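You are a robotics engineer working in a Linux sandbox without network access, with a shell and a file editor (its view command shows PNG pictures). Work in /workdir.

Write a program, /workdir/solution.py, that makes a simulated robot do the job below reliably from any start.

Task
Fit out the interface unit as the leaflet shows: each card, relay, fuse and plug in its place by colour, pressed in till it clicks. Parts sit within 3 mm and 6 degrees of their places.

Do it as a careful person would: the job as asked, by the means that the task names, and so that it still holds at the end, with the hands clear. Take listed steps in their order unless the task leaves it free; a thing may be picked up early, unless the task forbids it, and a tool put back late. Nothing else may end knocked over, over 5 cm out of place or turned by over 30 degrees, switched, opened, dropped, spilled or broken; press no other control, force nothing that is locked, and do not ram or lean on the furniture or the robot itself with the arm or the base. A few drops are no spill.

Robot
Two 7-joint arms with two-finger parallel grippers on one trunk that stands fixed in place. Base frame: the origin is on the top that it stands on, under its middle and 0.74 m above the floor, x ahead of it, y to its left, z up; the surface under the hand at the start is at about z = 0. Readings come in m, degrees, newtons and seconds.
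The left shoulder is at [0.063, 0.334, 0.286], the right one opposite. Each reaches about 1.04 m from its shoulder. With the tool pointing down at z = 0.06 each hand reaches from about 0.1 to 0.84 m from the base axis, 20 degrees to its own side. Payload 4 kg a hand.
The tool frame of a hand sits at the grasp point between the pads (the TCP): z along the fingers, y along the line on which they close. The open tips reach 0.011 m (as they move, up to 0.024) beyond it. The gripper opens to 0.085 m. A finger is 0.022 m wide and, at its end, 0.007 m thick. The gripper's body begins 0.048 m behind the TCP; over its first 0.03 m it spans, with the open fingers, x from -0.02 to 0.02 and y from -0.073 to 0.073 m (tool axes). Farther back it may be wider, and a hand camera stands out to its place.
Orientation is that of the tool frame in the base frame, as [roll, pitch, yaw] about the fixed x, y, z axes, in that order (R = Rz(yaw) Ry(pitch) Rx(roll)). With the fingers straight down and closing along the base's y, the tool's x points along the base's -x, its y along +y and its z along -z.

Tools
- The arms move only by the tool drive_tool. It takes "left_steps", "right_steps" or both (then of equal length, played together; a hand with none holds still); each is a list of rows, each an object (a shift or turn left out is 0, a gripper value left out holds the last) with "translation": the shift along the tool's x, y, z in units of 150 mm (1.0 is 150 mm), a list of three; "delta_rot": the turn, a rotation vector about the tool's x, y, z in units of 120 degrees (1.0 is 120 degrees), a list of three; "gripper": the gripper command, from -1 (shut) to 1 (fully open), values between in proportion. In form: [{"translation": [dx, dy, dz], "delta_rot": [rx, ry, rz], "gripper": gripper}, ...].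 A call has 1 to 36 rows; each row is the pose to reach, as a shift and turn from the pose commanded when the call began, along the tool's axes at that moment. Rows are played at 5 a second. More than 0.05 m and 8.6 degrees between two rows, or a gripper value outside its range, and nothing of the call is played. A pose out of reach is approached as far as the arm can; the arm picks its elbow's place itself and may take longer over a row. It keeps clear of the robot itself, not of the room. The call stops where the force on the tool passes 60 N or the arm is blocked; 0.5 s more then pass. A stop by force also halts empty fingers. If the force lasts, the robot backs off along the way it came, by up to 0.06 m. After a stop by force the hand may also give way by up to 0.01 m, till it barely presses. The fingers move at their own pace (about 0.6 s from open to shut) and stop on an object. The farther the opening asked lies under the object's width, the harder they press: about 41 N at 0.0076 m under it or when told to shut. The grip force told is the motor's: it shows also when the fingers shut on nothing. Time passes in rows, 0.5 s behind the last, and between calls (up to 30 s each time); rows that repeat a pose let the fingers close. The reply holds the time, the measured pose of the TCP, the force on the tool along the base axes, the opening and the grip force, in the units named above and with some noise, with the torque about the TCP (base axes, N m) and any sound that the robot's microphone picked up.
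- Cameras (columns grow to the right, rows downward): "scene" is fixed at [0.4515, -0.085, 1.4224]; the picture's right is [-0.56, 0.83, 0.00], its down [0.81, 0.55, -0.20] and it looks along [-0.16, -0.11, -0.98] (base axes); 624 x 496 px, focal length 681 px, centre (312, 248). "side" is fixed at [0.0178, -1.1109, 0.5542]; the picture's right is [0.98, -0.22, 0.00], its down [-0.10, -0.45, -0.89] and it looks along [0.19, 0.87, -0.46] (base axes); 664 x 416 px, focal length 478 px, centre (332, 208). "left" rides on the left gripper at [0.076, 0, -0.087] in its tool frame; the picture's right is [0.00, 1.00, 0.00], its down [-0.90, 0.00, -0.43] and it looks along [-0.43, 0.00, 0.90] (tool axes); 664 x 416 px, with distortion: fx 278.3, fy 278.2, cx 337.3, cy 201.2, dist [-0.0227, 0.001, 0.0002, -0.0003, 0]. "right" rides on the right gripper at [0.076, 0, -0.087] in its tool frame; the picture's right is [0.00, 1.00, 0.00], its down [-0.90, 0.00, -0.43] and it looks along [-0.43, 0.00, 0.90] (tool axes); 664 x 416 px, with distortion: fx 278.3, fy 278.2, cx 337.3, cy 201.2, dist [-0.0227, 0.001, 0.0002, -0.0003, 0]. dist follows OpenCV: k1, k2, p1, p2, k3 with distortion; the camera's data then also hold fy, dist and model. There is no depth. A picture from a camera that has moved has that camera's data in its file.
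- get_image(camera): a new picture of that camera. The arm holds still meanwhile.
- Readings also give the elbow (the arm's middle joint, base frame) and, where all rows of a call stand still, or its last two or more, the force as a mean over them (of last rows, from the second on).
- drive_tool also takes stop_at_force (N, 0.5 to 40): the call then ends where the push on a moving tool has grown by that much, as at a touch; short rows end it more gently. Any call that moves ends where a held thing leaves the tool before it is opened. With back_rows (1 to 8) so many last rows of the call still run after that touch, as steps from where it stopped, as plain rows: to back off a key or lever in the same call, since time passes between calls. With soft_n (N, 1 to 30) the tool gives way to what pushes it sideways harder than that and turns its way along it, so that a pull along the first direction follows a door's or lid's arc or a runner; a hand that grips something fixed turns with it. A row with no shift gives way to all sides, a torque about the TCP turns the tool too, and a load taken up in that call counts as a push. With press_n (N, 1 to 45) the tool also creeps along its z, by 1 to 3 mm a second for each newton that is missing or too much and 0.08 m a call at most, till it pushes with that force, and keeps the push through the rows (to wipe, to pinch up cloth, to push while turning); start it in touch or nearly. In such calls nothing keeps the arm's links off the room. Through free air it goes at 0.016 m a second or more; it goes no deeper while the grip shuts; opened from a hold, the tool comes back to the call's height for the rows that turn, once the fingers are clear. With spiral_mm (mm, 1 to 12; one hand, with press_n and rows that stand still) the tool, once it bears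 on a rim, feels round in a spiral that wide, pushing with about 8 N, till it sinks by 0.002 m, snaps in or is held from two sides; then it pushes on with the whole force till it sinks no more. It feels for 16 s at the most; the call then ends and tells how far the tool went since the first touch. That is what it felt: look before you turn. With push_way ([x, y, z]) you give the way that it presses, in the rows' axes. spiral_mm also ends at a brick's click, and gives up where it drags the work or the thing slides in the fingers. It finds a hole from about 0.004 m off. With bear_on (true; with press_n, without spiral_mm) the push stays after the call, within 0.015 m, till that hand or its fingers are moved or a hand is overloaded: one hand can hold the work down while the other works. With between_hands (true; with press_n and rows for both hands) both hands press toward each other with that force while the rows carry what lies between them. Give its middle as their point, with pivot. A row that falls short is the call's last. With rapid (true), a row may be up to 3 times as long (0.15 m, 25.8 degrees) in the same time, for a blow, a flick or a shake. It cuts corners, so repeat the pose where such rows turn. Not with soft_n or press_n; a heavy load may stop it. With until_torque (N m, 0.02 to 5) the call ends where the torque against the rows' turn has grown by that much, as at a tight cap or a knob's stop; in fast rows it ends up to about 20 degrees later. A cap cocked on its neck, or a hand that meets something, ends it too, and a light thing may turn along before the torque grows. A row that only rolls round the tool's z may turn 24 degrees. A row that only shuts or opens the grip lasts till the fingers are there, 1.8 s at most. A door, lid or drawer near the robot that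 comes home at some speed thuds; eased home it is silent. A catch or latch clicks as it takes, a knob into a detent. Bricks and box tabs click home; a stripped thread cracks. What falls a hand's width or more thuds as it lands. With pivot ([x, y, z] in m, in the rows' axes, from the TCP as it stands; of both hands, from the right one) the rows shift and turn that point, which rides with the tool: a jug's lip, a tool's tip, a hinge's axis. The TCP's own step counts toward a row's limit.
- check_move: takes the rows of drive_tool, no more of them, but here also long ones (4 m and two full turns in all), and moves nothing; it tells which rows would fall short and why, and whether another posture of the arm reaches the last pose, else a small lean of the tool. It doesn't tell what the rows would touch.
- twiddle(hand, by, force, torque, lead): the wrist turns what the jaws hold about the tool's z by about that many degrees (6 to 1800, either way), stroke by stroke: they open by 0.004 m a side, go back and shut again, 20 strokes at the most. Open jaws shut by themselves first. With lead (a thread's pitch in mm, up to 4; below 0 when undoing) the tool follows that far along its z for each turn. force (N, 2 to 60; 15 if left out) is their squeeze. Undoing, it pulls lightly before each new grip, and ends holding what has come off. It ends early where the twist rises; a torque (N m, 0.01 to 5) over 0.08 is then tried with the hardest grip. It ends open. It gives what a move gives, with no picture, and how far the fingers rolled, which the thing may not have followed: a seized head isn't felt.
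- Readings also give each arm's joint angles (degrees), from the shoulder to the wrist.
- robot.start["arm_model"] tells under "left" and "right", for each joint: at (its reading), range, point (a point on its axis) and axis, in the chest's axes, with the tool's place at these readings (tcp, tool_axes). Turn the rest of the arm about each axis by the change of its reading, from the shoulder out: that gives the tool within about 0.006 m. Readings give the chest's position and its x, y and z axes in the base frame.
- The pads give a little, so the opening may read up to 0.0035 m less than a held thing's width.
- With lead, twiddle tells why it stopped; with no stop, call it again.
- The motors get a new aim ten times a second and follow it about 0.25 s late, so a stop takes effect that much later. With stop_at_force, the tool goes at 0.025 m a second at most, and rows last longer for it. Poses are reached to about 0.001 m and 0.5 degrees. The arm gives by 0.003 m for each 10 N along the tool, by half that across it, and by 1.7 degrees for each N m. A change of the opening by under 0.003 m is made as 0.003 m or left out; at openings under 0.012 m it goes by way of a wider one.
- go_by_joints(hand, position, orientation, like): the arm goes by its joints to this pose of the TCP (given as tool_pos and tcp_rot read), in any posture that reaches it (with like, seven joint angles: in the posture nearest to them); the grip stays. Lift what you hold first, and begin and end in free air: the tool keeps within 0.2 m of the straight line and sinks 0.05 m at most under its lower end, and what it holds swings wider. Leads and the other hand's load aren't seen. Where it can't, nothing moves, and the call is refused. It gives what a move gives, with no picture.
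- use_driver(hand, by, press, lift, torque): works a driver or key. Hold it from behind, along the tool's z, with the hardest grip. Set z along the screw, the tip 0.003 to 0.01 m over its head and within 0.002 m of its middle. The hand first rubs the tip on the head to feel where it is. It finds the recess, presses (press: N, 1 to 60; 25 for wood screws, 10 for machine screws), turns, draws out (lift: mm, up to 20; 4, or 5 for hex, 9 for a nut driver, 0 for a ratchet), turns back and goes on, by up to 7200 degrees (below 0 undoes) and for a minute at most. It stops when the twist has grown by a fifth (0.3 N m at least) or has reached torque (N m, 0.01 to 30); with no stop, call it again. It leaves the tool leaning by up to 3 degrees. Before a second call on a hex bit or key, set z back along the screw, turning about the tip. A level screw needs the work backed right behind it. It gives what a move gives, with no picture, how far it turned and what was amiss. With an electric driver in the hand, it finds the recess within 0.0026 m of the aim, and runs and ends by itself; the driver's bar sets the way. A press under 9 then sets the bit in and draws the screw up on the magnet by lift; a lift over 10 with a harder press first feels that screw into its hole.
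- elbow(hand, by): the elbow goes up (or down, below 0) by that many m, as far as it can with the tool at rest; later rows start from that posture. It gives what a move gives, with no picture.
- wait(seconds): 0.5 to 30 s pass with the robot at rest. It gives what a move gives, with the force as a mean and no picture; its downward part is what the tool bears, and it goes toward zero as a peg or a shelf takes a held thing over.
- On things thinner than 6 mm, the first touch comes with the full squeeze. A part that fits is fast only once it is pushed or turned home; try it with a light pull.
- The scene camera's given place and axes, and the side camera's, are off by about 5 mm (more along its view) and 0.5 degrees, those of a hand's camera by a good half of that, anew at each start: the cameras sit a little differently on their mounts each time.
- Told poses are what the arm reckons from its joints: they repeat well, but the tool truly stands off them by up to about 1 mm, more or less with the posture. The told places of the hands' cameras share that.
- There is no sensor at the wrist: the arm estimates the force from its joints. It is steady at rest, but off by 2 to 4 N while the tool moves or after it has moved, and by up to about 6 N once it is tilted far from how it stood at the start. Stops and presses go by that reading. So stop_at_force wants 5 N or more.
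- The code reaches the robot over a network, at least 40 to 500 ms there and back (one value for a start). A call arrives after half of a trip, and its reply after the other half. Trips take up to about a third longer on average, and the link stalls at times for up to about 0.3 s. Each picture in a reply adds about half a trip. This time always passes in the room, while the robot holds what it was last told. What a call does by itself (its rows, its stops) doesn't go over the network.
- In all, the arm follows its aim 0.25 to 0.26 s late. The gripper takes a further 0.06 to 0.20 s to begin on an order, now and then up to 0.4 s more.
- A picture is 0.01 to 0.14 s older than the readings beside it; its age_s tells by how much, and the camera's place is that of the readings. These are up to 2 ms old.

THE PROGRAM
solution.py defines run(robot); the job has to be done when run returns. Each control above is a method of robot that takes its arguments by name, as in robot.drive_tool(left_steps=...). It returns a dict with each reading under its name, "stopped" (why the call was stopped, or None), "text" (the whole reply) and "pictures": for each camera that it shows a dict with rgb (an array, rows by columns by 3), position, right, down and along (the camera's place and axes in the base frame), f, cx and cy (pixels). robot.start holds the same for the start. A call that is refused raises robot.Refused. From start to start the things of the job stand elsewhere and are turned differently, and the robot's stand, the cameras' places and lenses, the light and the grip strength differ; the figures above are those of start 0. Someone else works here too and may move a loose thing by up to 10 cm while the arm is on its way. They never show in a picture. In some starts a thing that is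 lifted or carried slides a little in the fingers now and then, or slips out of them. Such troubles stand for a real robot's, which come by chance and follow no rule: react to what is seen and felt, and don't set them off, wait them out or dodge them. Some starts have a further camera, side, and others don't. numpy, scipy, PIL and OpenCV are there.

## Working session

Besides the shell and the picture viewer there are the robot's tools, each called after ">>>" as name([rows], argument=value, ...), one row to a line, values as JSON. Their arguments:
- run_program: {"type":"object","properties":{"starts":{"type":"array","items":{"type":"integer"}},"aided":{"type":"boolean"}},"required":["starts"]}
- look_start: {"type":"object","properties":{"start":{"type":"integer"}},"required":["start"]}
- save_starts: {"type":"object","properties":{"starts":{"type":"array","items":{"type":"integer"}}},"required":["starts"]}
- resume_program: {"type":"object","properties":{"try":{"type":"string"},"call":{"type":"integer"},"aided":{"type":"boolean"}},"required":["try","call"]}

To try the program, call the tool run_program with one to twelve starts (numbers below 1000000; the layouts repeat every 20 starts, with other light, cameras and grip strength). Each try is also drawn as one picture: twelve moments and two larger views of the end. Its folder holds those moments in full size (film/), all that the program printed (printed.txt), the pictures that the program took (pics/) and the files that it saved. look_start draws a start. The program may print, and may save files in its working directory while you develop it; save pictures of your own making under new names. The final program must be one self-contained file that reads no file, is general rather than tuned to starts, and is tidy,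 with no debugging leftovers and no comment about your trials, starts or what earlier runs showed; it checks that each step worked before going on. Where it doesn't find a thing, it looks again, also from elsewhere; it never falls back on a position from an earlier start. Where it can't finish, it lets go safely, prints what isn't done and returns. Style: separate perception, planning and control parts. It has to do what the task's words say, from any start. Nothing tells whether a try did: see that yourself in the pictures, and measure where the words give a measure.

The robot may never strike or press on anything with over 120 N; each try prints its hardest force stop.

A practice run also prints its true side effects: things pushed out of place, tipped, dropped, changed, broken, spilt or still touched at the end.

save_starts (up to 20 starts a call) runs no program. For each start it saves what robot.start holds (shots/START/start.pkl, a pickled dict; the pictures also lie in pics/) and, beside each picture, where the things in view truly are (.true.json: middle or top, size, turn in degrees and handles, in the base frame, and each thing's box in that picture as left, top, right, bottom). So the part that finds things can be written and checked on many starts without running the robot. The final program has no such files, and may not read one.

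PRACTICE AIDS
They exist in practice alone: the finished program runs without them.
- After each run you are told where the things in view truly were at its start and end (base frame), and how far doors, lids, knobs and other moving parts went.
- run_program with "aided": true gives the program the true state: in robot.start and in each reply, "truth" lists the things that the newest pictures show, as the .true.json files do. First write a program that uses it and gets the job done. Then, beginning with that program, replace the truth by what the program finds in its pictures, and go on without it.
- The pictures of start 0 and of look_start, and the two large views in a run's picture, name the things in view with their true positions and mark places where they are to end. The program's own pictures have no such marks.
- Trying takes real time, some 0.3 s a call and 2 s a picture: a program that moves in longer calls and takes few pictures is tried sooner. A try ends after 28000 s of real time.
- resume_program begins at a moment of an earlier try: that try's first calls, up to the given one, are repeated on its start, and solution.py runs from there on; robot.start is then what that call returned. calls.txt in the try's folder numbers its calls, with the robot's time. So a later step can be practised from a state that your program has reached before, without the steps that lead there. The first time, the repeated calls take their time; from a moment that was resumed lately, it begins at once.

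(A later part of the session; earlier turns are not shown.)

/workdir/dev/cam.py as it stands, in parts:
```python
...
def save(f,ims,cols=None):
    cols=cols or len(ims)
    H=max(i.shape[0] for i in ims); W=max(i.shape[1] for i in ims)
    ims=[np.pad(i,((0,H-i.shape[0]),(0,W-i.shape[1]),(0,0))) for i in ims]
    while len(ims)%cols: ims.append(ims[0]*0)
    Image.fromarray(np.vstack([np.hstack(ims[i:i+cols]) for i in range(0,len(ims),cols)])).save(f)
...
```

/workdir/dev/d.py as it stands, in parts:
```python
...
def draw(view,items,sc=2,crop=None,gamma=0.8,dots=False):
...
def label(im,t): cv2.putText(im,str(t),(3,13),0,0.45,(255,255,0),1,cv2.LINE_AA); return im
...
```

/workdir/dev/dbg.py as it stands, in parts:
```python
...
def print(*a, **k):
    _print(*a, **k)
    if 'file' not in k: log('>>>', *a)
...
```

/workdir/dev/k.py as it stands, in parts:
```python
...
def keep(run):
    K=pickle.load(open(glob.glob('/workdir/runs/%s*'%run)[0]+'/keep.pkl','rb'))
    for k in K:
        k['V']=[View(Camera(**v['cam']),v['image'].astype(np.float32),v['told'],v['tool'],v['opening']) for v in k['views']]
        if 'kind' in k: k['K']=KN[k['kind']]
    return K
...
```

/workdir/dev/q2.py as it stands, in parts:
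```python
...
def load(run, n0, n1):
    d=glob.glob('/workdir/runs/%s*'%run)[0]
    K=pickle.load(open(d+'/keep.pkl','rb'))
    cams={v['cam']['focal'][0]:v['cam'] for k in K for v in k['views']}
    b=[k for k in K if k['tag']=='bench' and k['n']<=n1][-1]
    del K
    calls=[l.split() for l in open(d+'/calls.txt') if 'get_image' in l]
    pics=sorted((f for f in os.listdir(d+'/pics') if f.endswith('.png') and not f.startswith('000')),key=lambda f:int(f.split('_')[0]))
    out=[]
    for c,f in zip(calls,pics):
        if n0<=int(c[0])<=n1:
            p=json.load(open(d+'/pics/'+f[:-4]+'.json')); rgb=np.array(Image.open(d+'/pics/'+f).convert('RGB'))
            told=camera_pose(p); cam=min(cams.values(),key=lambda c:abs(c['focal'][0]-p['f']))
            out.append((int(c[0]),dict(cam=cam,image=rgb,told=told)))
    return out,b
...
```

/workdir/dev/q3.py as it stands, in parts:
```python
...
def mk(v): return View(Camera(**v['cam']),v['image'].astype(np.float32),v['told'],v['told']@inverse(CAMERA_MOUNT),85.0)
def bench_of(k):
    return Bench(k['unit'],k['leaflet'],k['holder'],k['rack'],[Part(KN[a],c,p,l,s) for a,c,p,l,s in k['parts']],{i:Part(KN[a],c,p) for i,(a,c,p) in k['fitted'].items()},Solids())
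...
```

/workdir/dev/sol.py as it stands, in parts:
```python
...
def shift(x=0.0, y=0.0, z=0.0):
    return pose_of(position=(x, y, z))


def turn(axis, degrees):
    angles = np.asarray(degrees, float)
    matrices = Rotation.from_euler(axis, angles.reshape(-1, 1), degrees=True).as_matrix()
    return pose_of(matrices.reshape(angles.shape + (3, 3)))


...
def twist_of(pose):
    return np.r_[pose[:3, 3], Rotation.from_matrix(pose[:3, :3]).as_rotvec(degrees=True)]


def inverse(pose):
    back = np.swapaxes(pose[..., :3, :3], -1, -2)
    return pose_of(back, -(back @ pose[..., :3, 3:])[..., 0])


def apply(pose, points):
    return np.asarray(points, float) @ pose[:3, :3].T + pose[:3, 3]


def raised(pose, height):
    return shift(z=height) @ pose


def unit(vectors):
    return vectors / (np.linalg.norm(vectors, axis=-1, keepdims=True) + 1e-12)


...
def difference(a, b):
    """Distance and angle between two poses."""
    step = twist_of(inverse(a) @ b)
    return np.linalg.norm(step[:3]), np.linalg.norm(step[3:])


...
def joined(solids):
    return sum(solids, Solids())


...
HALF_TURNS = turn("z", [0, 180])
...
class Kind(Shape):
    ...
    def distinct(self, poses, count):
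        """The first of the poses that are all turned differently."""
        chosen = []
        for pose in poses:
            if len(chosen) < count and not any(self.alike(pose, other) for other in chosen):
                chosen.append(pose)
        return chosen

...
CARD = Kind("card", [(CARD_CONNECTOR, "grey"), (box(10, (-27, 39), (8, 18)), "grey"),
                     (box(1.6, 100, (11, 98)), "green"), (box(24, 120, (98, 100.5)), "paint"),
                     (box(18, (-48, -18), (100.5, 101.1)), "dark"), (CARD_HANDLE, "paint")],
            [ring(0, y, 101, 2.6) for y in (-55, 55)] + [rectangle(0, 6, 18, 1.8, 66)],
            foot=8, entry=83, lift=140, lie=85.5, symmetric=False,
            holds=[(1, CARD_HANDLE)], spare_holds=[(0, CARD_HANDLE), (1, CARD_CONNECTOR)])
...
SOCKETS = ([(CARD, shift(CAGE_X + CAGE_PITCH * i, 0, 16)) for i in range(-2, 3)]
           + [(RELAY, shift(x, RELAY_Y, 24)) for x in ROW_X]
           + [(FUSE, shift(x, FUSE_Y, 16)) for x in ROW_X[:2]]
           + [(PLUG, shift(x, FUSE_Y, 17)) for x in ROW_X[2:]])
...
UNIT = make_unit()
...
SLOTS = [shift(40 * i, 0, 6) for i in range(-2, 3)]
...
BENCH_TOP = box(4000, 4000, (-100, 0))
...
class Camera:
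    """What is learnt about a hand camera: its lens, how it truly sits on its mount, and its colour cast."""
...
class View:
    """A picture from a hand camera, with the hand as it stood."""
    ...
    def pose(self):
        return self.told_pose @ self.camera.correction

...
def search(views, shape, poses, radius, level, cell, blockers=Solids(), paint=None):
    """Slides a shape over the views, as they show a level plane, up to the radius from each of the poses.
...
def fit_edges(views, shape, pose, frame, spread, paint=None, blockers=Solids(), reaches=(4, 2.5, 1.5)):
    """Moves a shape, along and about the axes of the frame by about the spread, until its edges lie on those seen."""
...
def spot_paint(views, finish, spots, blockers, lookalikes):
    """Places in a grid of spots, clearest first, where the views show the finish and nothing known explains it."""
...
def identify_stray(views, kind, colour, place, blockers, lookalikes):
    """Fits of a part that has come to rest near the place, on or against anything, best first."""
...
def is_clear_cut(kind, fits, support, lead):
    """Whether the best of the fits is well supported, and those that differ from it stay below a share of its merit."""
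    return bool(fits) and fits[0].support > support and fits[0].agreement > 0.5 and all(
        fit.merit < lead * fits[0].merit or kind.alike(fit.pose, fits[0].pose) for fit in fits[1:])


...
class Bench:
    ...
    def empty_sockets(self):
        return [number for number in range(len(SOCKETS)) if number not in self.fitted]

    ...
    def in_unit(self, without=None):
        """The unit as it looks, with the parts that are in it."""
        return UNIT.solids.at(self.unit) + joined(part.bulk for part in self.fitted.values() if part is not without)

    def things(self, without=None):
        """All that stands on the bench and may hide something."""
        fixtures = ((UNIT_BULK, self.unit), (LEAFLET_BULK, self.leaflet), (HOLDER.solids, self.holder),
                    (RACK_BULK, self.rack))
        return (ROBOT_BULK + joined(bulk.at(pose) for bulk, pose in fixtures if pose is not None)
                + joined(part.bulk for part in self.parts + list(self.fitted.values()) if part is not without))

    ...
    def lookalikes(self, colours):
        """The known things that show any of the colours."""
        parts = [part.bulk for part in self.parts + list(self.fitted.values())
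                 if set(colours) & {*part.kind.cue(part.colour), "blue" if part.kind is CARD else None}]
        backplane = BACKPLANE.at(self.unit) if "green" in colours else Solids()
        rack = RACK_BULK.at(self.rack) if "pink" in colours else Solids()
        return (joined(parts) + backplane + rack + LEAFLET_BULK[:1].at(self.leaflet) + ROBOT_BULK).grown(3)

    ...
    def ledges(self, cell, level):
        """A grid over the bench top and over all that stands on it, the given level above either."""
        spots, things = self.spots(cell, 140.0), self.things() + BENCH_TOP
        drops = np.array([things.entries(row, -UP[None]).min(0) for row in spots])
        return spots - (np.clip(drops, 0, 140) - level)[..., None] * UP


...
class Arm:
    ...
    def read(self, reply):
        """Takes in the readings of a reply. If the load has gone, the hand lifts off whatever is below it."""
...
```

View /workdir/view/k.png

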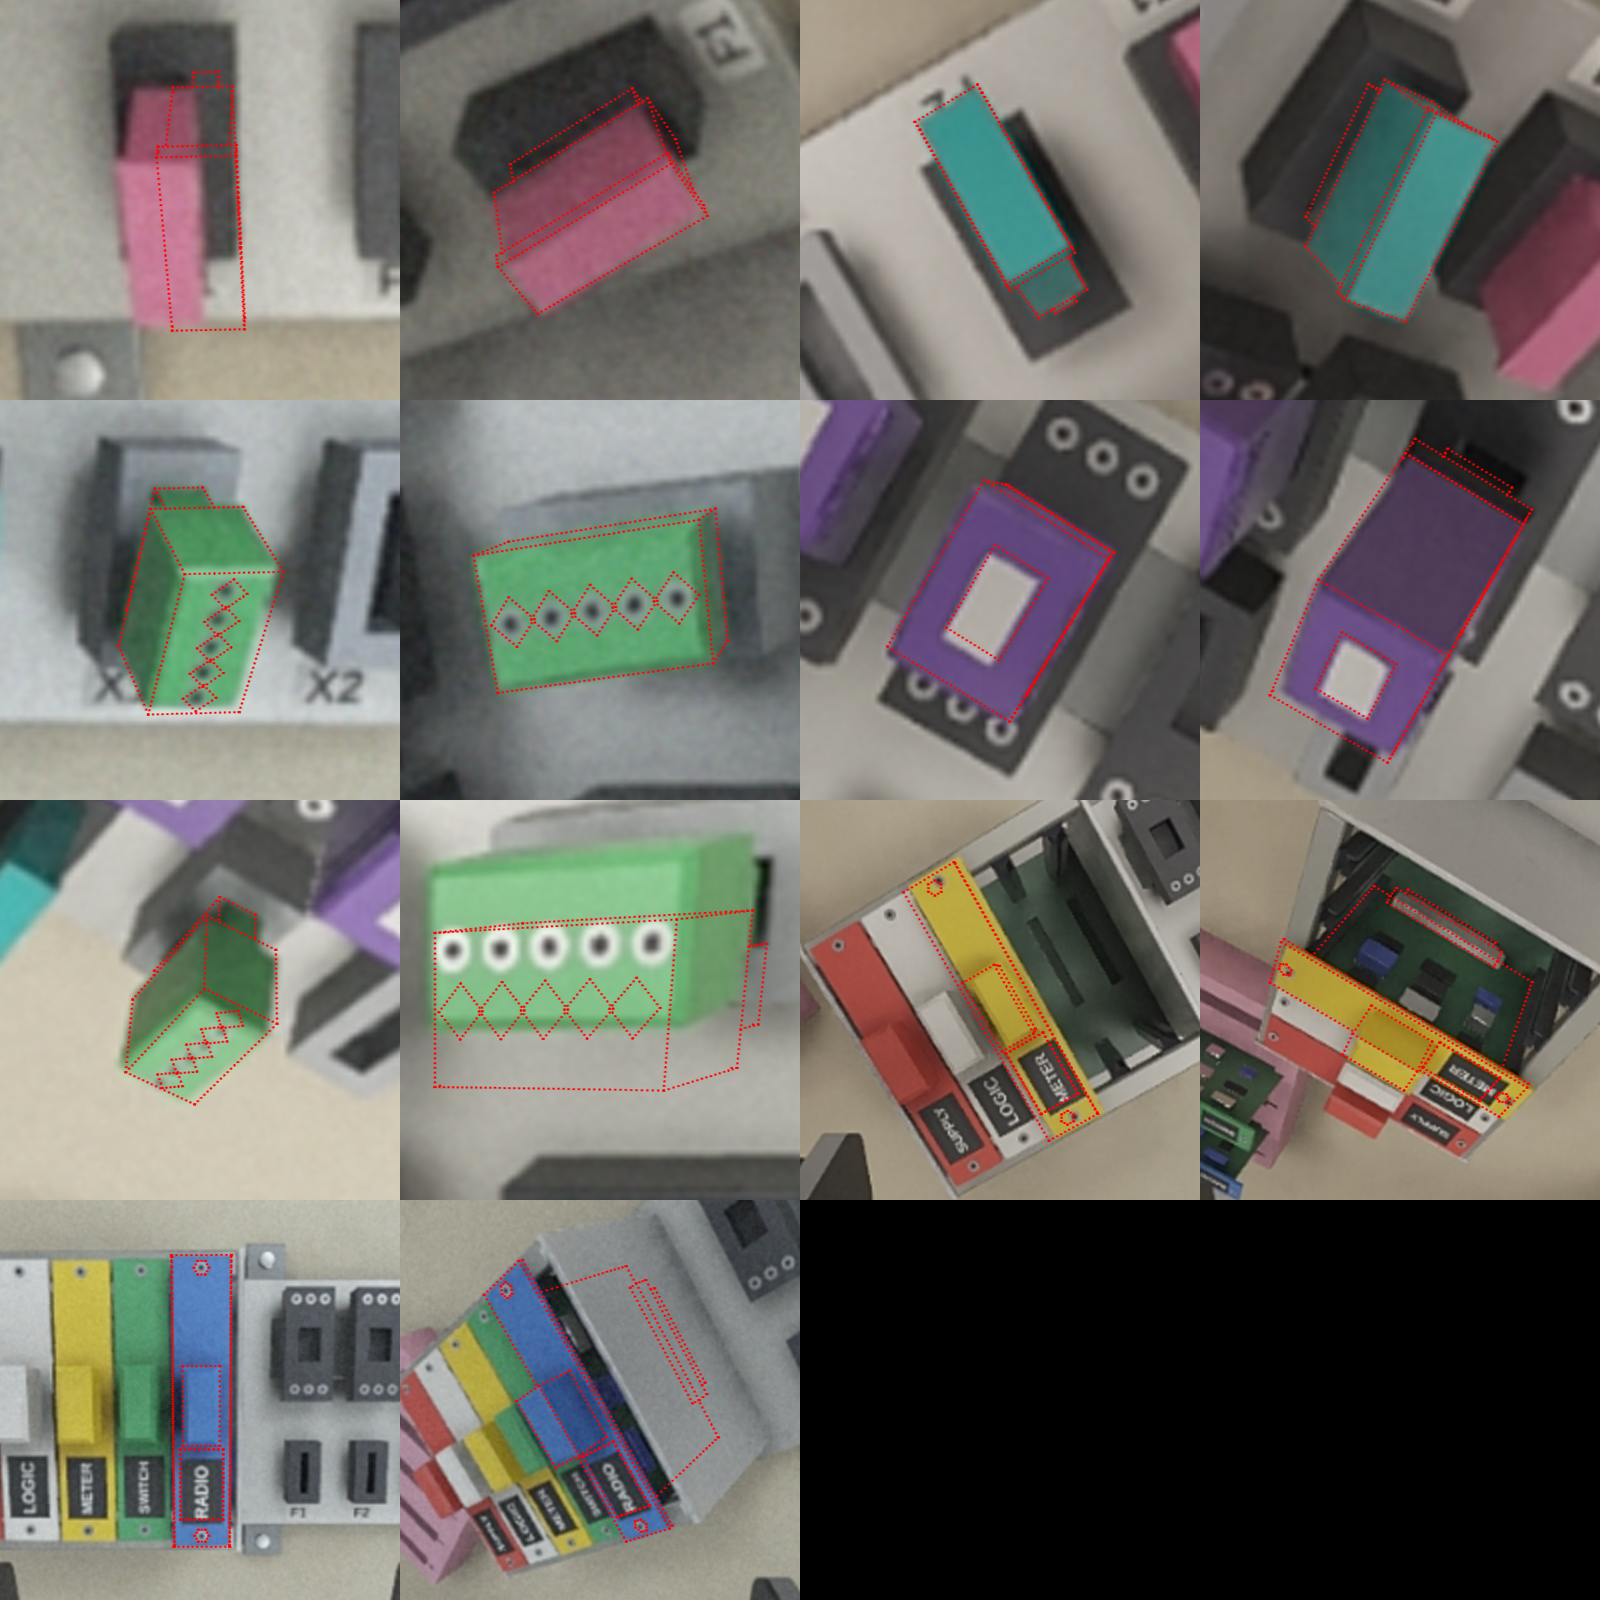

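```bash
cd /workdir && cat > dev/q4.py <<'E'
from q3 import *
res=pickle.load(open('/workdir/dev/sock.pkl','rb')); ims=[]
for run,n,kind,col,num,V,b in res:
    kind=KN[kind]; B=bench_of(b)
    if kind is CARD or n==314: continue
    if num==12: num=11
    seat=B.unit@SOCKETS[num][1]
    B.parts=[p for p in B.parts if np.linalg.norm(p.centre-apply(seat,kind.middle))>20]
    vs=[v for v in V if v[0]<=n][-2:]
    if n in (781,2012): vs=[v for v in V if v[0] in ((775,777) if n==781 else (2009,2012))]
    vs+=[v for v in V if v[0]>n][:1] if n!=781 else [v for v in V if v[0]==791]
    views=[mk(v[1]) for v in vs]
    allv=[mk(v[1]) for v in V if n-36<=v[0]<=n-5]
    cue=kind.cue(col)
    pl=spot_paint(allv,cue,B.ledges(3,12),B.things(),B.lookalikes(cue))
    print(run,n,col,'spots',[(p-apply(seat,kind.middle)).round() for p in pl])
    place=min(pl,key=lambda p:np.linalg.norm(p-apply(seat,kind.middle)))
    fits=identify_stray(views,kind,col,place,B.things()+BENCH_TOP,B.lookalikes(cue))
    print('   ',['%.2f/%.2f'%(f.support,f.agreement) for f in fits[:3]],is_clear_cut(kind,fits,0.55*.9,0.9/.9**.5),fits and twist_of(inverse(seat)@fits[0].pose).round(1))
    if fits:
        for v in views: ims.append(draw(v,[(kind,fits[0].pose)],5,400))
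save('/workdir/view/k.png',ims[:15],3)
E
cd dev && python3 q4.py
```

```text
053_start266 536 pink spots [array([ -67., -380.,   -4.]), array([-3.,  1.,  6.]), array([ -13., -356.,   -4.]), array([ -34., -317.,   -4.])]
    ['0.48/0.90', '0.28/0.86', '0.30/0.76'] False [-3.8  5.3  5.6 22.5  1.3 -0.7]
053_start265 612 teal spots [array([-93.,  -7., -20.]), array([-54.,  -7., -20.]), array([-3.,  2.,  6.]), array([ -84., -220.,   -4.])]
    ['0.76/0.96', '0.37/0.93', '0.38/0.89'] True [-0.3  0.9  7.2 21.3  0.   0.4]
053_start269 781 green spots [array([-42.,   0., -19.]), array([-3.,  0.,  7.]), array([-78.,   3., -19.]), array([-192.,  -27.,  -19.])]
    ['0.42/0.95', '0.43/0.88', '0.38/0.84'] False [   2.4   -7.2   37.5 -163.5   -3.9   13.8]
053_start265 400 purple spots [array([-26., 138., 102.]), array([ -8., 249.,  82.]), array([ -8., 213.,  82.]), array([ -8., 177.,  82.])]
    [] False []
053_start270 2012 green spots [array([3., 0., 7.]), array([-45.,  -3., -19.]), array([15., 33.,  7.])]
    ['0.43/0.70', '0.29/0.75', '0.30/0.72'] False [ -3.2   0.1   8.1   8.3  15.  178.7]
```

```bash
cd /workdir && cat > dev/q5.py <<'E'
from q3 import *
res=pickle.load(open('/workdir/dev/sock.pkl','rb')); ims=[]
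for run,n,kind,col,num,V,b in res:
    kind=KN[kind]; B=bench_of(b)
    if n not in (536,2012): continue
    seat=B.unit@SOCKETS[num][1]
    for v in [v for v in V if n-8<=v[0]<=n+3]:
        view=mk(v[1])
        f=fit_edges([view],UNIT,B.unit,seat,(2,2,0.2,0,0,0.3),reaches=(6,4,3,2,1.5),blockers=joined(p.bulk for p in B.fitted.values()))
        print(run,v[0],'f %.3f'%view.camera.focal[0],'unit',f.support.__round__(2),(inverse(seat)@f.pose@SOCKETS[num][1])[:3,3].round(1), twist_of(view.camera.correction).round(1))
    for v in [v for v in V if v[0]<=n][-2:]:
        view=mk(v[1]); ims.append(draw(view,[(UNIT,B.unit)],3))
save('/workdir/view/k.png',[cv2.resize(i,None,fx=.45,fy=.45,interpolation=cv2.INTER_AREA) for i in ims],2)
E
cd dev && python3 q5.py
```

```text
053_start266 529 f 278.300 unit 0.61 [-2.7 -0.1  0. ] [-2.4  3.8  4.1 -0.1 -0.1 -0.1]
053_start266 532 f 278.300 unit 0.41 [-3.1 -1.2  0. ] [-2.4  3.8  4.1 -0.1 -0.1 -0.1]
053_start266 534 f 278.300 unit 0.26 [-0.4 -1.  -0. ] [-2.4  3.8  4.1 -0.1 -0.1 -0.1]
053_start266 536 f 278.300 unit 0.65 [-0.8  3.   0.2] [-2.4  3.8  4.1 -0.1 -0.1 -0.1]
053_start266 539 f 278.300 unit 0.13 [0.1 0.2 0. ] [-2.4  3.8  4.1 -0.1 -0.1 -0.1]
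053_start270 2005 f 278.300 unit 0.33 [-1.6 -0.8  0.1] [-2.3 -0.5 -0.8  0.   0.1 -0.1]
053_start270 2007 f 278.300 unit 0.41 [-2.5  2.6  0.2] [-2.3 -0.5 -0.8  0.   0.1 -0.1]
053_start270 2009 f 278.300 unit 0.37 [-4.2  0.5 -0.1] [-2.3 -0.5 -0.8  0.   0.1 -0.1]
053_start270 2012 f 278.300 unit 0.23 [-0.4  0.6 -0. ] [-2.3 -0.5 -0.8  0.   0.1 -0.1]
053_start270 2015 f 278.300 unit 0.31 [-1.7  0.2  0.2] [-2.3 -0.5 -0.8  0.   0.1 -0.1]
```

```bash
cd /workdir/dev && python3 - <<'E'
s=open('q2.py').read()
s=s.replace("    cams={v['cam']['focal'][0]:v['cam'] for k in K for v in k['views']}\n","    kept=[(v['told'][:3,3],v['cam']) for k in K for v in k['views']]\n")
s=s.replace("    out=[]\n","""    out=[]; cams={}
    for f in pics[10:]:
        pos=1000*np.array(json.load(open(d+'/pics/'+f[:-4]+'.json'))['position'])
        for t,c in kept:
            if np.abs(t-pos).max()<0.06: cams[f[:-4].split('_')[-1]]=c
""")
s=s.replace("cam=min(cams.values(),key=lambda c:abs(c['focal'][0]-p['f']))","cam=cams[f[:-4].split('_')[-1]]")
open('q2.py','w').write(s)
E
python3 q2.py >/dev/null && python3 q3.py && python3 q4.py
```

```text
053_start266 536 pink 9 0.64/0.96 [-0.8  2.1  6.6 23.8  0.8 -1.9] | ('pink', array([-0.9,  1.6,  6.4, 22. ,  0.6, -0.8])) 1.4s
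053_start266 536 pink 10 0.22/0.01 [ 8.6  8.9  0.9 22.4 -5.9  1.1] | None 1.3s
053_start265 612 teal 10 0.77/0.97 [-0.4  1.   7.2 21.7  0.3  0.2] | ('teal', array([-0.3,  0.9,  7.3, 21.5,  0.2,  0.2])) 1.3s
053_start269 781 green 11 0.67/0.90 [-0.4  1.8  6.3 19.7  0.9  1.4] | ('green', array([-0.5,  1.3,  7.5, 20. ,  1.7,  1.1])) 1.1s
053_start269 781 green 12 0.18/0.00 [  5.6  -8.6   2.6 -25.3   1.2   6.1] | None 0.7s
053_start265 314 orange 5 0.19/0.43 [ 14.   -6.    2.4 -24.3  -4.4  10. ] | None 1.4s
053_start265 314 orange 6 0.34/0.84 [ -7.1  -4.9   2.4 -22.4   2.9  -3.5] | ('orange', array([-1.9, -0.4,  0.4, -3. ,  1.5, -1.6])) 1.5s
053_start265 314 orange 7 0.32/0.14 [-11.1  12.4   8.8  -3.8   3.1  -1.8] | None 1.5s
053_start265 314 orange 8 0.18/0.13 [-6.5 -7.2  6.1 26.2 -1.2  5.9] | None 1.3s
053_start265 400 purple 7 0.70/0.89 [ 0.2 -0.8  9.   8.  -0.1  0.2] | ('purple', array([ 0.2, -0.8,  9. ,  8.1, -0.2,  0.1])) 1.4s
053_start265 400 purple 8 0.32/0.07 [ 0.3 -2.8  7.  14.9 -2.8  2. ] | None 1.2s
053_start270 2012 green 11 0.53/0.87 [-0.2 -1.5  9.9 -8.4  2.8 -0.4] | ('green', array([-0.5, -0.3,  4.8, -8.8,  1.6, -0.4])) 1.1s
053_start270 2012 green 12 0.19/0.00 [  5.5   6.7   0.9 -19.8  -1.3  -0.7] | None 0.7s
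053_start265 192 yellow 2 0.69/0.75 [ 0.3 -0.4  6.  -0.  -0.2 -0.4] | ('yellow', array([ 0.3, -0.4,  6. , -0. , -0.2, -0.4])) 3.0s
053_start265 192 yellow 3 0.69/0.75 [-25.1  -0.4   6.   -0.   -0.2  -0.4] | None 3.0s
053_start265 192 yellow 4 0.18/0.32 [-19.1  -2.5   6.3 -16.9   0.   -2. ] | None 3.1s
053_start269 290 blue 4 0.72/0.76 [ 0.6 -0.2  6.4  0.3 -0.5  0. ] | ('blue', array([ 0.6, -0.1,  6.4,  0.4, -0.5,  0. ])) 3.5s
053_start266 536 pink spots [array([ -70., -383.,   -4.]), array([-3.,  4.,  6.]), array([ -13., -356.,   -4.]), array([ -37., -320.,   -4.])]
    ['0.61/0.94', '0.30/0.89', '0.27/0.87'] True [  -1.1    1.9    6.    -0.5   33.4 -176.8]
053_start265 612 teal spots [array([-96.,  -1., -20.]), array([-60.,  -1., -20.]), array([-3.,  2.,  6.]), array([ -87., -214.,   -4.])]
    ['0.76/0.96', '0.37/0.93', '0.38/0.89'] True [-0.3  0.9  7.2 21.3  0.   0.4]
053_start269 781 green spots [array([-42.,   0., -19.]), array([-3.,  0.,  7.]), array([-78.,   3., -19.]), array([-15.,  33.,   7.])]
    ['0.42/0.95', '0.43/0.88', '0.38/0.84'] False [   2.4   -7.2   37.5 -163.5   -3.9   13.8]
053_start265 400 purple spots [array([-20., 138., 102.]), array([ -8., 249.,  82.]), array([ -8., 213.,  82.]), array([ -8., 177.,  82.])]
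    [] False []
053_start270 2012 green spots [array([3., 0., 7.]), array([-51.,  -6., -19.]), array([-9., 33.,  7.])]
    ['0.64/0.84', '0.46/0.82', '0.42/0.84'] True [-0.3 -1.3  9.9 -6.5  3.2 -0.9]
```

```bash
cd /workdir && cat > dev/q6.py <<'E'
from q3 import *
def stuck2(views, kind, colour, seat, blockers):
    angles=range(-20,21,10)
    poses=np.array([raised(seat,6)@flip@turn('x',c)@turn('y',l) for flip in kind.distinct(HALF_TURNS,2) for c in angles for l in angles])
    cell=max(1.0,kind.height/50)
    m=search(views,kind,poses,kind.height/5,seat[2,3]+0.85*kind.height,cell,blockers,colour)
    fits=[fit_edges(views,kind,pose,pose@shift(*kind.heart),(3,3,3,6,6,6),paint=colour,blockers=blockers,reaches=(5,4,3,2.5,2,1.5)) for s,pose in m[:10] if s>0]
    return sorted(fits,key=lambda f:-f.merit)
res=pickle.load(open('/workdir/dev/sock.pkl','rb')); ims=[]
for run,n,kind,col,num,V,b in res:
    kind=KN[kind]; B=bench_of(b)
    vs=[v for v in V if v[0]<=n][-2:]
    if n in (781,2012): vs=[v for v in V if v[0] in ((775,777) if n==781 else (2009,2012))]
    views=[mk(v[1]) for v in vs]
    for i in B.empty_sockets():
        if SOCKETS[i][0] is not kind: continue
        seat=B.unit@SOCKETS[i][1]; t=time.time()
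        f=stuck2(views,kind,col,seat,B.in_unit())
        print(run,n,col,i,f and ('%.2f/%.2f'%(f[0].support,f[0].agreement),twist_of(inverse(seat)@f[0].pose).round(1),is_clear_cut(kind,f,.5,.95)),'%.1fs'%(time.time()-t))
K=pickle.load(open('/workdir/dev/k267.pkl','rb'))
b=[k for k in K if k['tag']=='bench' and k['n']<200][-1]; B=bench_of(b); B.parts=[p for p in B.parts if p.colour!='white']
true=[p for p in [k for k in K if k['n']==2021][0]['parts'] if p[1]=='white'][0][2]
for k in K:
    if k['tag']=='stray':
        views=[mk(v) for v in k['views']]
        for vv in (views[:2],views[1:]):
            t=time.time(); f=stuck2(vv,CARD,'white',B.rack@SLOTS[4],B.things())
            print(k['n'],[round(np.linalg.norm(v.eye-apply(true,(0,0,100)))) for v in vv],f and ('%.2f/%.2f'%(f[0].support,f[0].agreement),np.round(difference(true,f[0].pose),1),is_clear_cut(CARD,f,.5,.95)),'%.1fs'%(time.time()-t))
            if f: ims+=[draw(v,[(CARD,f[0].pose)],2,400) for v in vv]
save('/workdir/view/k.png',ims[:16],4)
E
cd dev && python3 q6.py
```

```text
053_start266 536 pink 9 ('0.63/0.96', array([-0.8,  2.1,  6.8, 23.7,  0.8, -1.8]), True) 1.0s
053_start266 536 pink 10 [] 0.3s
053_start265 612 teal 10 ('0.76/0.97', array([-0.4,  1. ,  7.3, 21.7,  0.3,  0.2]), True) 1.0s
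053_start269 781 green 11 ('0.67/0.90', array([-0.4,  1.8,  6.3, 19.7,  0.9,  1.4]), True) 0.7s
053_start269 781 green 12 [] 0.1s
053_start265 314 orange 5 ('0.25/0.56', array([  9.6,  -3.3,   8. , -20.9,  19.6,   6. ]), np.False_) 0.4s
053_start265 314 orange 6 ('0.40/0.77', array([ -8.4,  -3.3,   6.2, -23.5,   9.9,  -4.6]), np.False_) 0.8s
053_start265 314 orange 7 [] 0.3s
053_start265 314 orange 8 [] 0.3s
053_start265 400 purple 7 ('0.70/0.90', array([ 0.2, -0.8,  9. ,  8. , -0.2,  0.2]), True) 0.9s
053_start265 400 purple 8 [] 0.4s
053_start270 2012 green 11 ('0.58/0.87', array([ 0.7, -1. ,  9.1, -5.6,  1.3, -2.7]), True) 0.9s
053_start270 2012 green 12 [] 0.2s
053_start265 192 yellow 2 ('0.69/0.75', array([ 0.3, -0.4,  6. , -0. , -0.2, -0.4]), True) 1.7s
053_start265 192 yellow 3 ('0.69/0.75', array([-25.1,  -0.4,   6. ,  -0. ,  -0.2,  -0.4]), True) 1.6s
053_start265 192 yellow 4 ('0.37/0.73', array([-16.9,  -1.3,   8.1,  -0.6, -19.7,   0.3]), np.False_) 1.6s
053_start269 290 blue 4 ('0.72/0.76', array([ 0.7, -0.2,  6.4,  0.3, -0.5,  0. ]), True) 2.1s
121 [268, 346] [] 1.1s
121 [346, 316] ('0.51/0.59', array([ 16.2, 179.7]), True) 1.9s
148 [299, 233] [] 0.9s
148 [233, 435] [] 0.9s
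157 [278, 402] [] 1.0s
157 [402, 218] [] 1.0s
164 [343, 329] ('0.71/0.65', array([  2.9, 179.7]), True) 1.5s
164 [329, 317] [] 1.0s
171 [218, 388] ('0.42/0.56', array([42.4,  5.3]), np.False_) 1.3s
171 [388, 232] [] 0.9s
192 [246, 196] [] 1.0s
192 [196, 255] ('0.64/0.53', array([  2.8, 179.9]), True) 1.2s
199 [236, 249] [] 1.1s
199 [249, 251] ('0.36/0.64', array([ 27.3, 179.7]), np.False_) 1.3s
```

View /workdir/view/k.png

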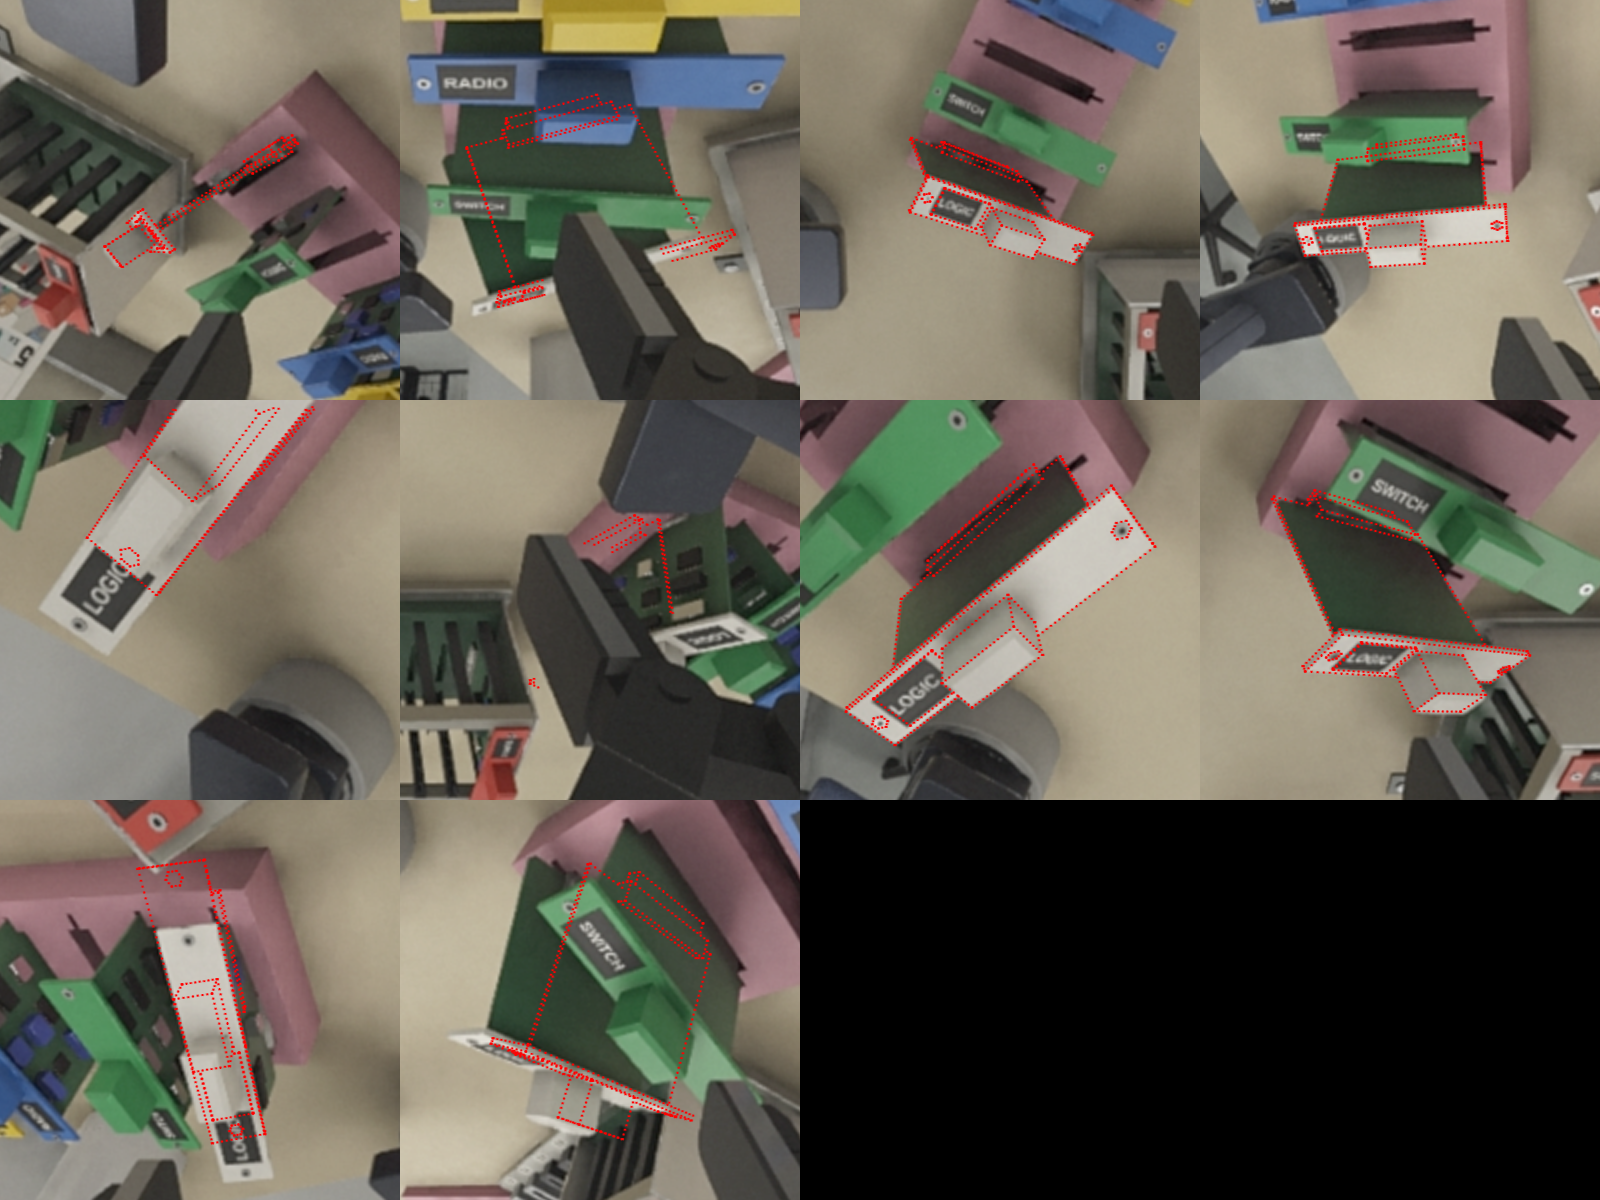

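```bash
cd /workdir && awk '{split($2,a,"#"); if (a[2]>=2513 && a[2]<=2575) print}' runs/053_start267/log.txt | grep -v locate | cut -c1-170; grep "stray white" runs/053_start267/log.txt | grep -vE "\[\] \[\]$" | tail -12 | cut -c1-170; cat > dev/q7.py <<'E'
from q3 import *
K=pickle.load(open('/workdir/runs/053_start267/keep.pkl','rb')); ims=[]
for k in K:
    if k['tag']=='bench':
        for p in k['parts']:
            if p[1]=='white': print(k['n'],p[2][:3,3].round(),p[2][:3,0].round(2),p[2][:3,2].round(2))
    if k.get('colour')=='white' and k['n']>1800 and k.get('pose') is not None and k['tag'] in('refit','held','stray'):
        v=k['views'][-1]; v=View(Camera(**v['cam']),v['image'].astype(np.float32),v['told'],v['tool'],v['opening'])
        ims.append(label(draw(v,[(CARD,k['pose'])],1.5,400),'%s %d'%(k['tag'],k['n'])))
save('/workdir/view/k.png',ims[-12:],4)
E
cd dev; python3 q7.py
```

```text
6820.8 #2513 == socket 12 white card STRAY left  cost 1.6 grip 1.5 w 30 tilt 24/0 cam+0.0 [320.7 -64.8] cpu 1913
6828.4 #2516 refit white card sup 0.68 agr 0.78 seen 0.82 moved [ 0.4  0.4  0.3  0.1 -0.  -0.1] truth None
6840.8 #2523 held white card sup 0.59 agr 0.77 seen 0.82 moved [-0.3 -0.1 -0.1 -0.2 -0.1  0.2] truth None
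6840.8 #2523  sight [ 0.1 -0.1  0. ]
6845.9 #2525 INJECT white card h 28.1 [320.5 -65.5 145.6]
6849.1 #2527 >>> Setback: the white card has slipped out of the fingers.
6896.7 #2540 rack -115 []
6906.5 #2544 holder -120 []
6906.5 #2544 spots ('green',) 5
6916.2 #2549 SURVEYED missing []
6916.2 #2549 == socket 12 white card STRAY right  cost 1.1 grip 1.0 w 30 tilt 0/0 cam+0.0 [320.7 -64.8] cpu 1937
6935.0 #2553 refit white card sup 0.69 agr 0.78 seen 0.76 moved [ 0.2 -2.   0.  -0.   0.  -0.1] truth None
6944.7 #2559 held white card sup 0.61 agr 0.74 seen 0.82 moved [-0.8 -0.3 -0.1 -0.  -0.4  0.1] truth None
6944.7 #2559  sight [-0.2  0.4 -0. ]
6954.2 #2563   press 18.0  [ 0.   0.6 -7.5] z 147.3 F [-5.0, -5.4, 17.0] w 30.0 None 
6956.8 #2564   press 36.0  [-0.3 -0.2 -4. ] z 143.3 F [-9.3, -6.1, 33.8] w 30.0 snap 
6960.8 #2566   move short [ 0.3  0.6 14.8] ang 0.0
6961.9 #2567   top white card 24 ('right', array([320.7, -64.8, 160.2]), -90)
6969.2 #2572   press 26.0  [ 0.  -0.2 -3.3] z 160.7 F [-7.4, -6.7, 26.7] w 0.0 None 
6970.7 #2573   move short [ 0.1 -0.1 11.3] ang 0.1
6971.6 #2574   top yellow card 24 ('right', array([320.6, -90.2, 160.2]), -90)
1478.2 #516 stray white card 3 [104.2 144.3  12. ] ['0.39/0.61', '0.31/0.52', '0.17/0.42'] (None, 24)
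2140.9 #729 stray white card 3 [101.2 147.3  12. ] ['0.38/0.52', '0.27/0.60', '0.22/0.35'] (None, 21)
2446.6 #837 stray white card 3 [101.2 147.3  12. ] ['0.36/0.61', '0.23/0.50', '0.14/0.32'] (None, 24)
2816.5 #965 stray white card 3 [101.2 147.3  12. ] ['0.47/0.59', '0.15/0.56', '0.18/0.38'] (None, 24)
4550.7 #1608 stray white card 3 [118.9  12.3  12. ] ['0.37/0.35'] (None, 95)
4804.0 #1699 stray white card 3 [88.9 27.4 12. ] ['0.27/0.73', '0.14/0.62', '0.13/0.59'] (None, 27)
5226.0 #1851 stray white card 3 [88.9 27.4 12. ] ['0.27/0.70', '0.23/0.65', '0.19/0.64'] (None, 28)
5598.7 #2006 stray white card 3 [155.   51.2  51.8] ['0.38/0.68', '0.21/0.53', '0.15/0.45'] (None, 18)
5624.0 #2012 stray white card 4 [155.   51.2  51.8] ['0.52/0.51', '0.34/0.62'] (None, 24)
6102.5 #2191 stray white card 3 [85.9 12.4 12. ] ['0.62/0.75', '0.19/0.52', '0.14/0.61'] (None, 24)
6601.5 #2415 stray white card 3 [ 280.2 -261.1   21.9] ['0.25/0.54'] (None, 62)
6629.3 #2423 stray white card 3 [152.   51.2  51.8] ['0.64/0.66', '0.23/0.61', '0.17/0.52'] (None, 24)
58 [172.  54.   6.] [-0.42 -0.91 -0.03] [-0.02 -0.03  1.  ]
60 [172.  54.   6.] [-0.42 -0.91 -0.03] [-0.02 -0.03  1.  ]
84 [172.  54.   6.] [-0.42 -0.91 -0.03] [-0.02 -0.03  1.  ]
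2021 [154.  65.  16.] [0.46 0.86 0.21] [ 0.22 -0.34  0.91]
2021 [154.  65.  16.] [0.46 0.86 0.21] [ 0.22 -0.34  0.91]
2034 [154.  65.  16.] [0.46 0.86 0.21] [ 0.22 -0.34  0.91]
2063 [154.  65.  16.] [0.46 0.86 0.21] [ 0.22 -0.34  0.91]
2076 [154.  65.  16.] [0.46 0.86 0.21] [ 0.22 -0.34  0.91]
2092 [154.  65.  16.] [0.46 0.86 0.21] [ 0.22 -0.34  0.91]
2213 [154.  65.  17.] [-0.46 -0.86 -0.21] [ 0.21 -0.34  0.92]
2213 [154.  65.  17.] [-0.46 -0.86 -0.21] [ 0.21 -0.34  0.92]
2227 [154.  65.  17.] [-0.46 -0.86 -0.21] [ 0.21 -0.34  0.92]
2241 [154.  65.  17.] [-0.46 -0.86 -0.21] [ 0.21 -0.34  0.92]
2268 [154.  65.  17.] [-0.46 -0.86 -0.21] [ 0.21 -0.34  0.92]
2280 [154.  65.  17.] [-0.46 -0.86 -0.21] [ 0.21 -0.34  0.92]
2305 [154.  65.  17.] [-0.46 -0.86 -0.21] [ 0.21 -0.34  0.92]
2318 [154.  65.  17.] [-0.46 -0.86 -0.21] [ 0.21 -0.34  0.92]
2343 [154.  65.  17.] [-0.46 -0.86 -0.21] [ 0.21 -0.34  0.92]
2367 [154.  65.  17.] [-0.46 -0.86 -0.21] [ 0.21 -0.34  0.92]
2430 [155.  65.  16.] [-0.46 -0.86 -0.22] [ 0.22 -0.35  0.91]
2430 [155.  65.  16.] [-0.46 -0.86 -0.22] [ 0.22 -0.35  0.91]
2445 [155.  65.  16.] [-0.46 -0.86 -0.22] [ 0.22 -0.35  0.91]
2474 [155.  65.  16.] [-0.46 -0.86 -0.22] [ 0.22 -0.35  0.91]
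2513 [155.  65.  16.] [-0.46 -0.86 -0.22] [ 0.22 -0.35  0.91]
2549 [322. -64.  22.] [ 0. -1. -0.] [-0.01 -0.    1.  ]
2549 [322. -64.  22.] [ 0. -1. -0.] [-0.01 -0.    1.  ]
```

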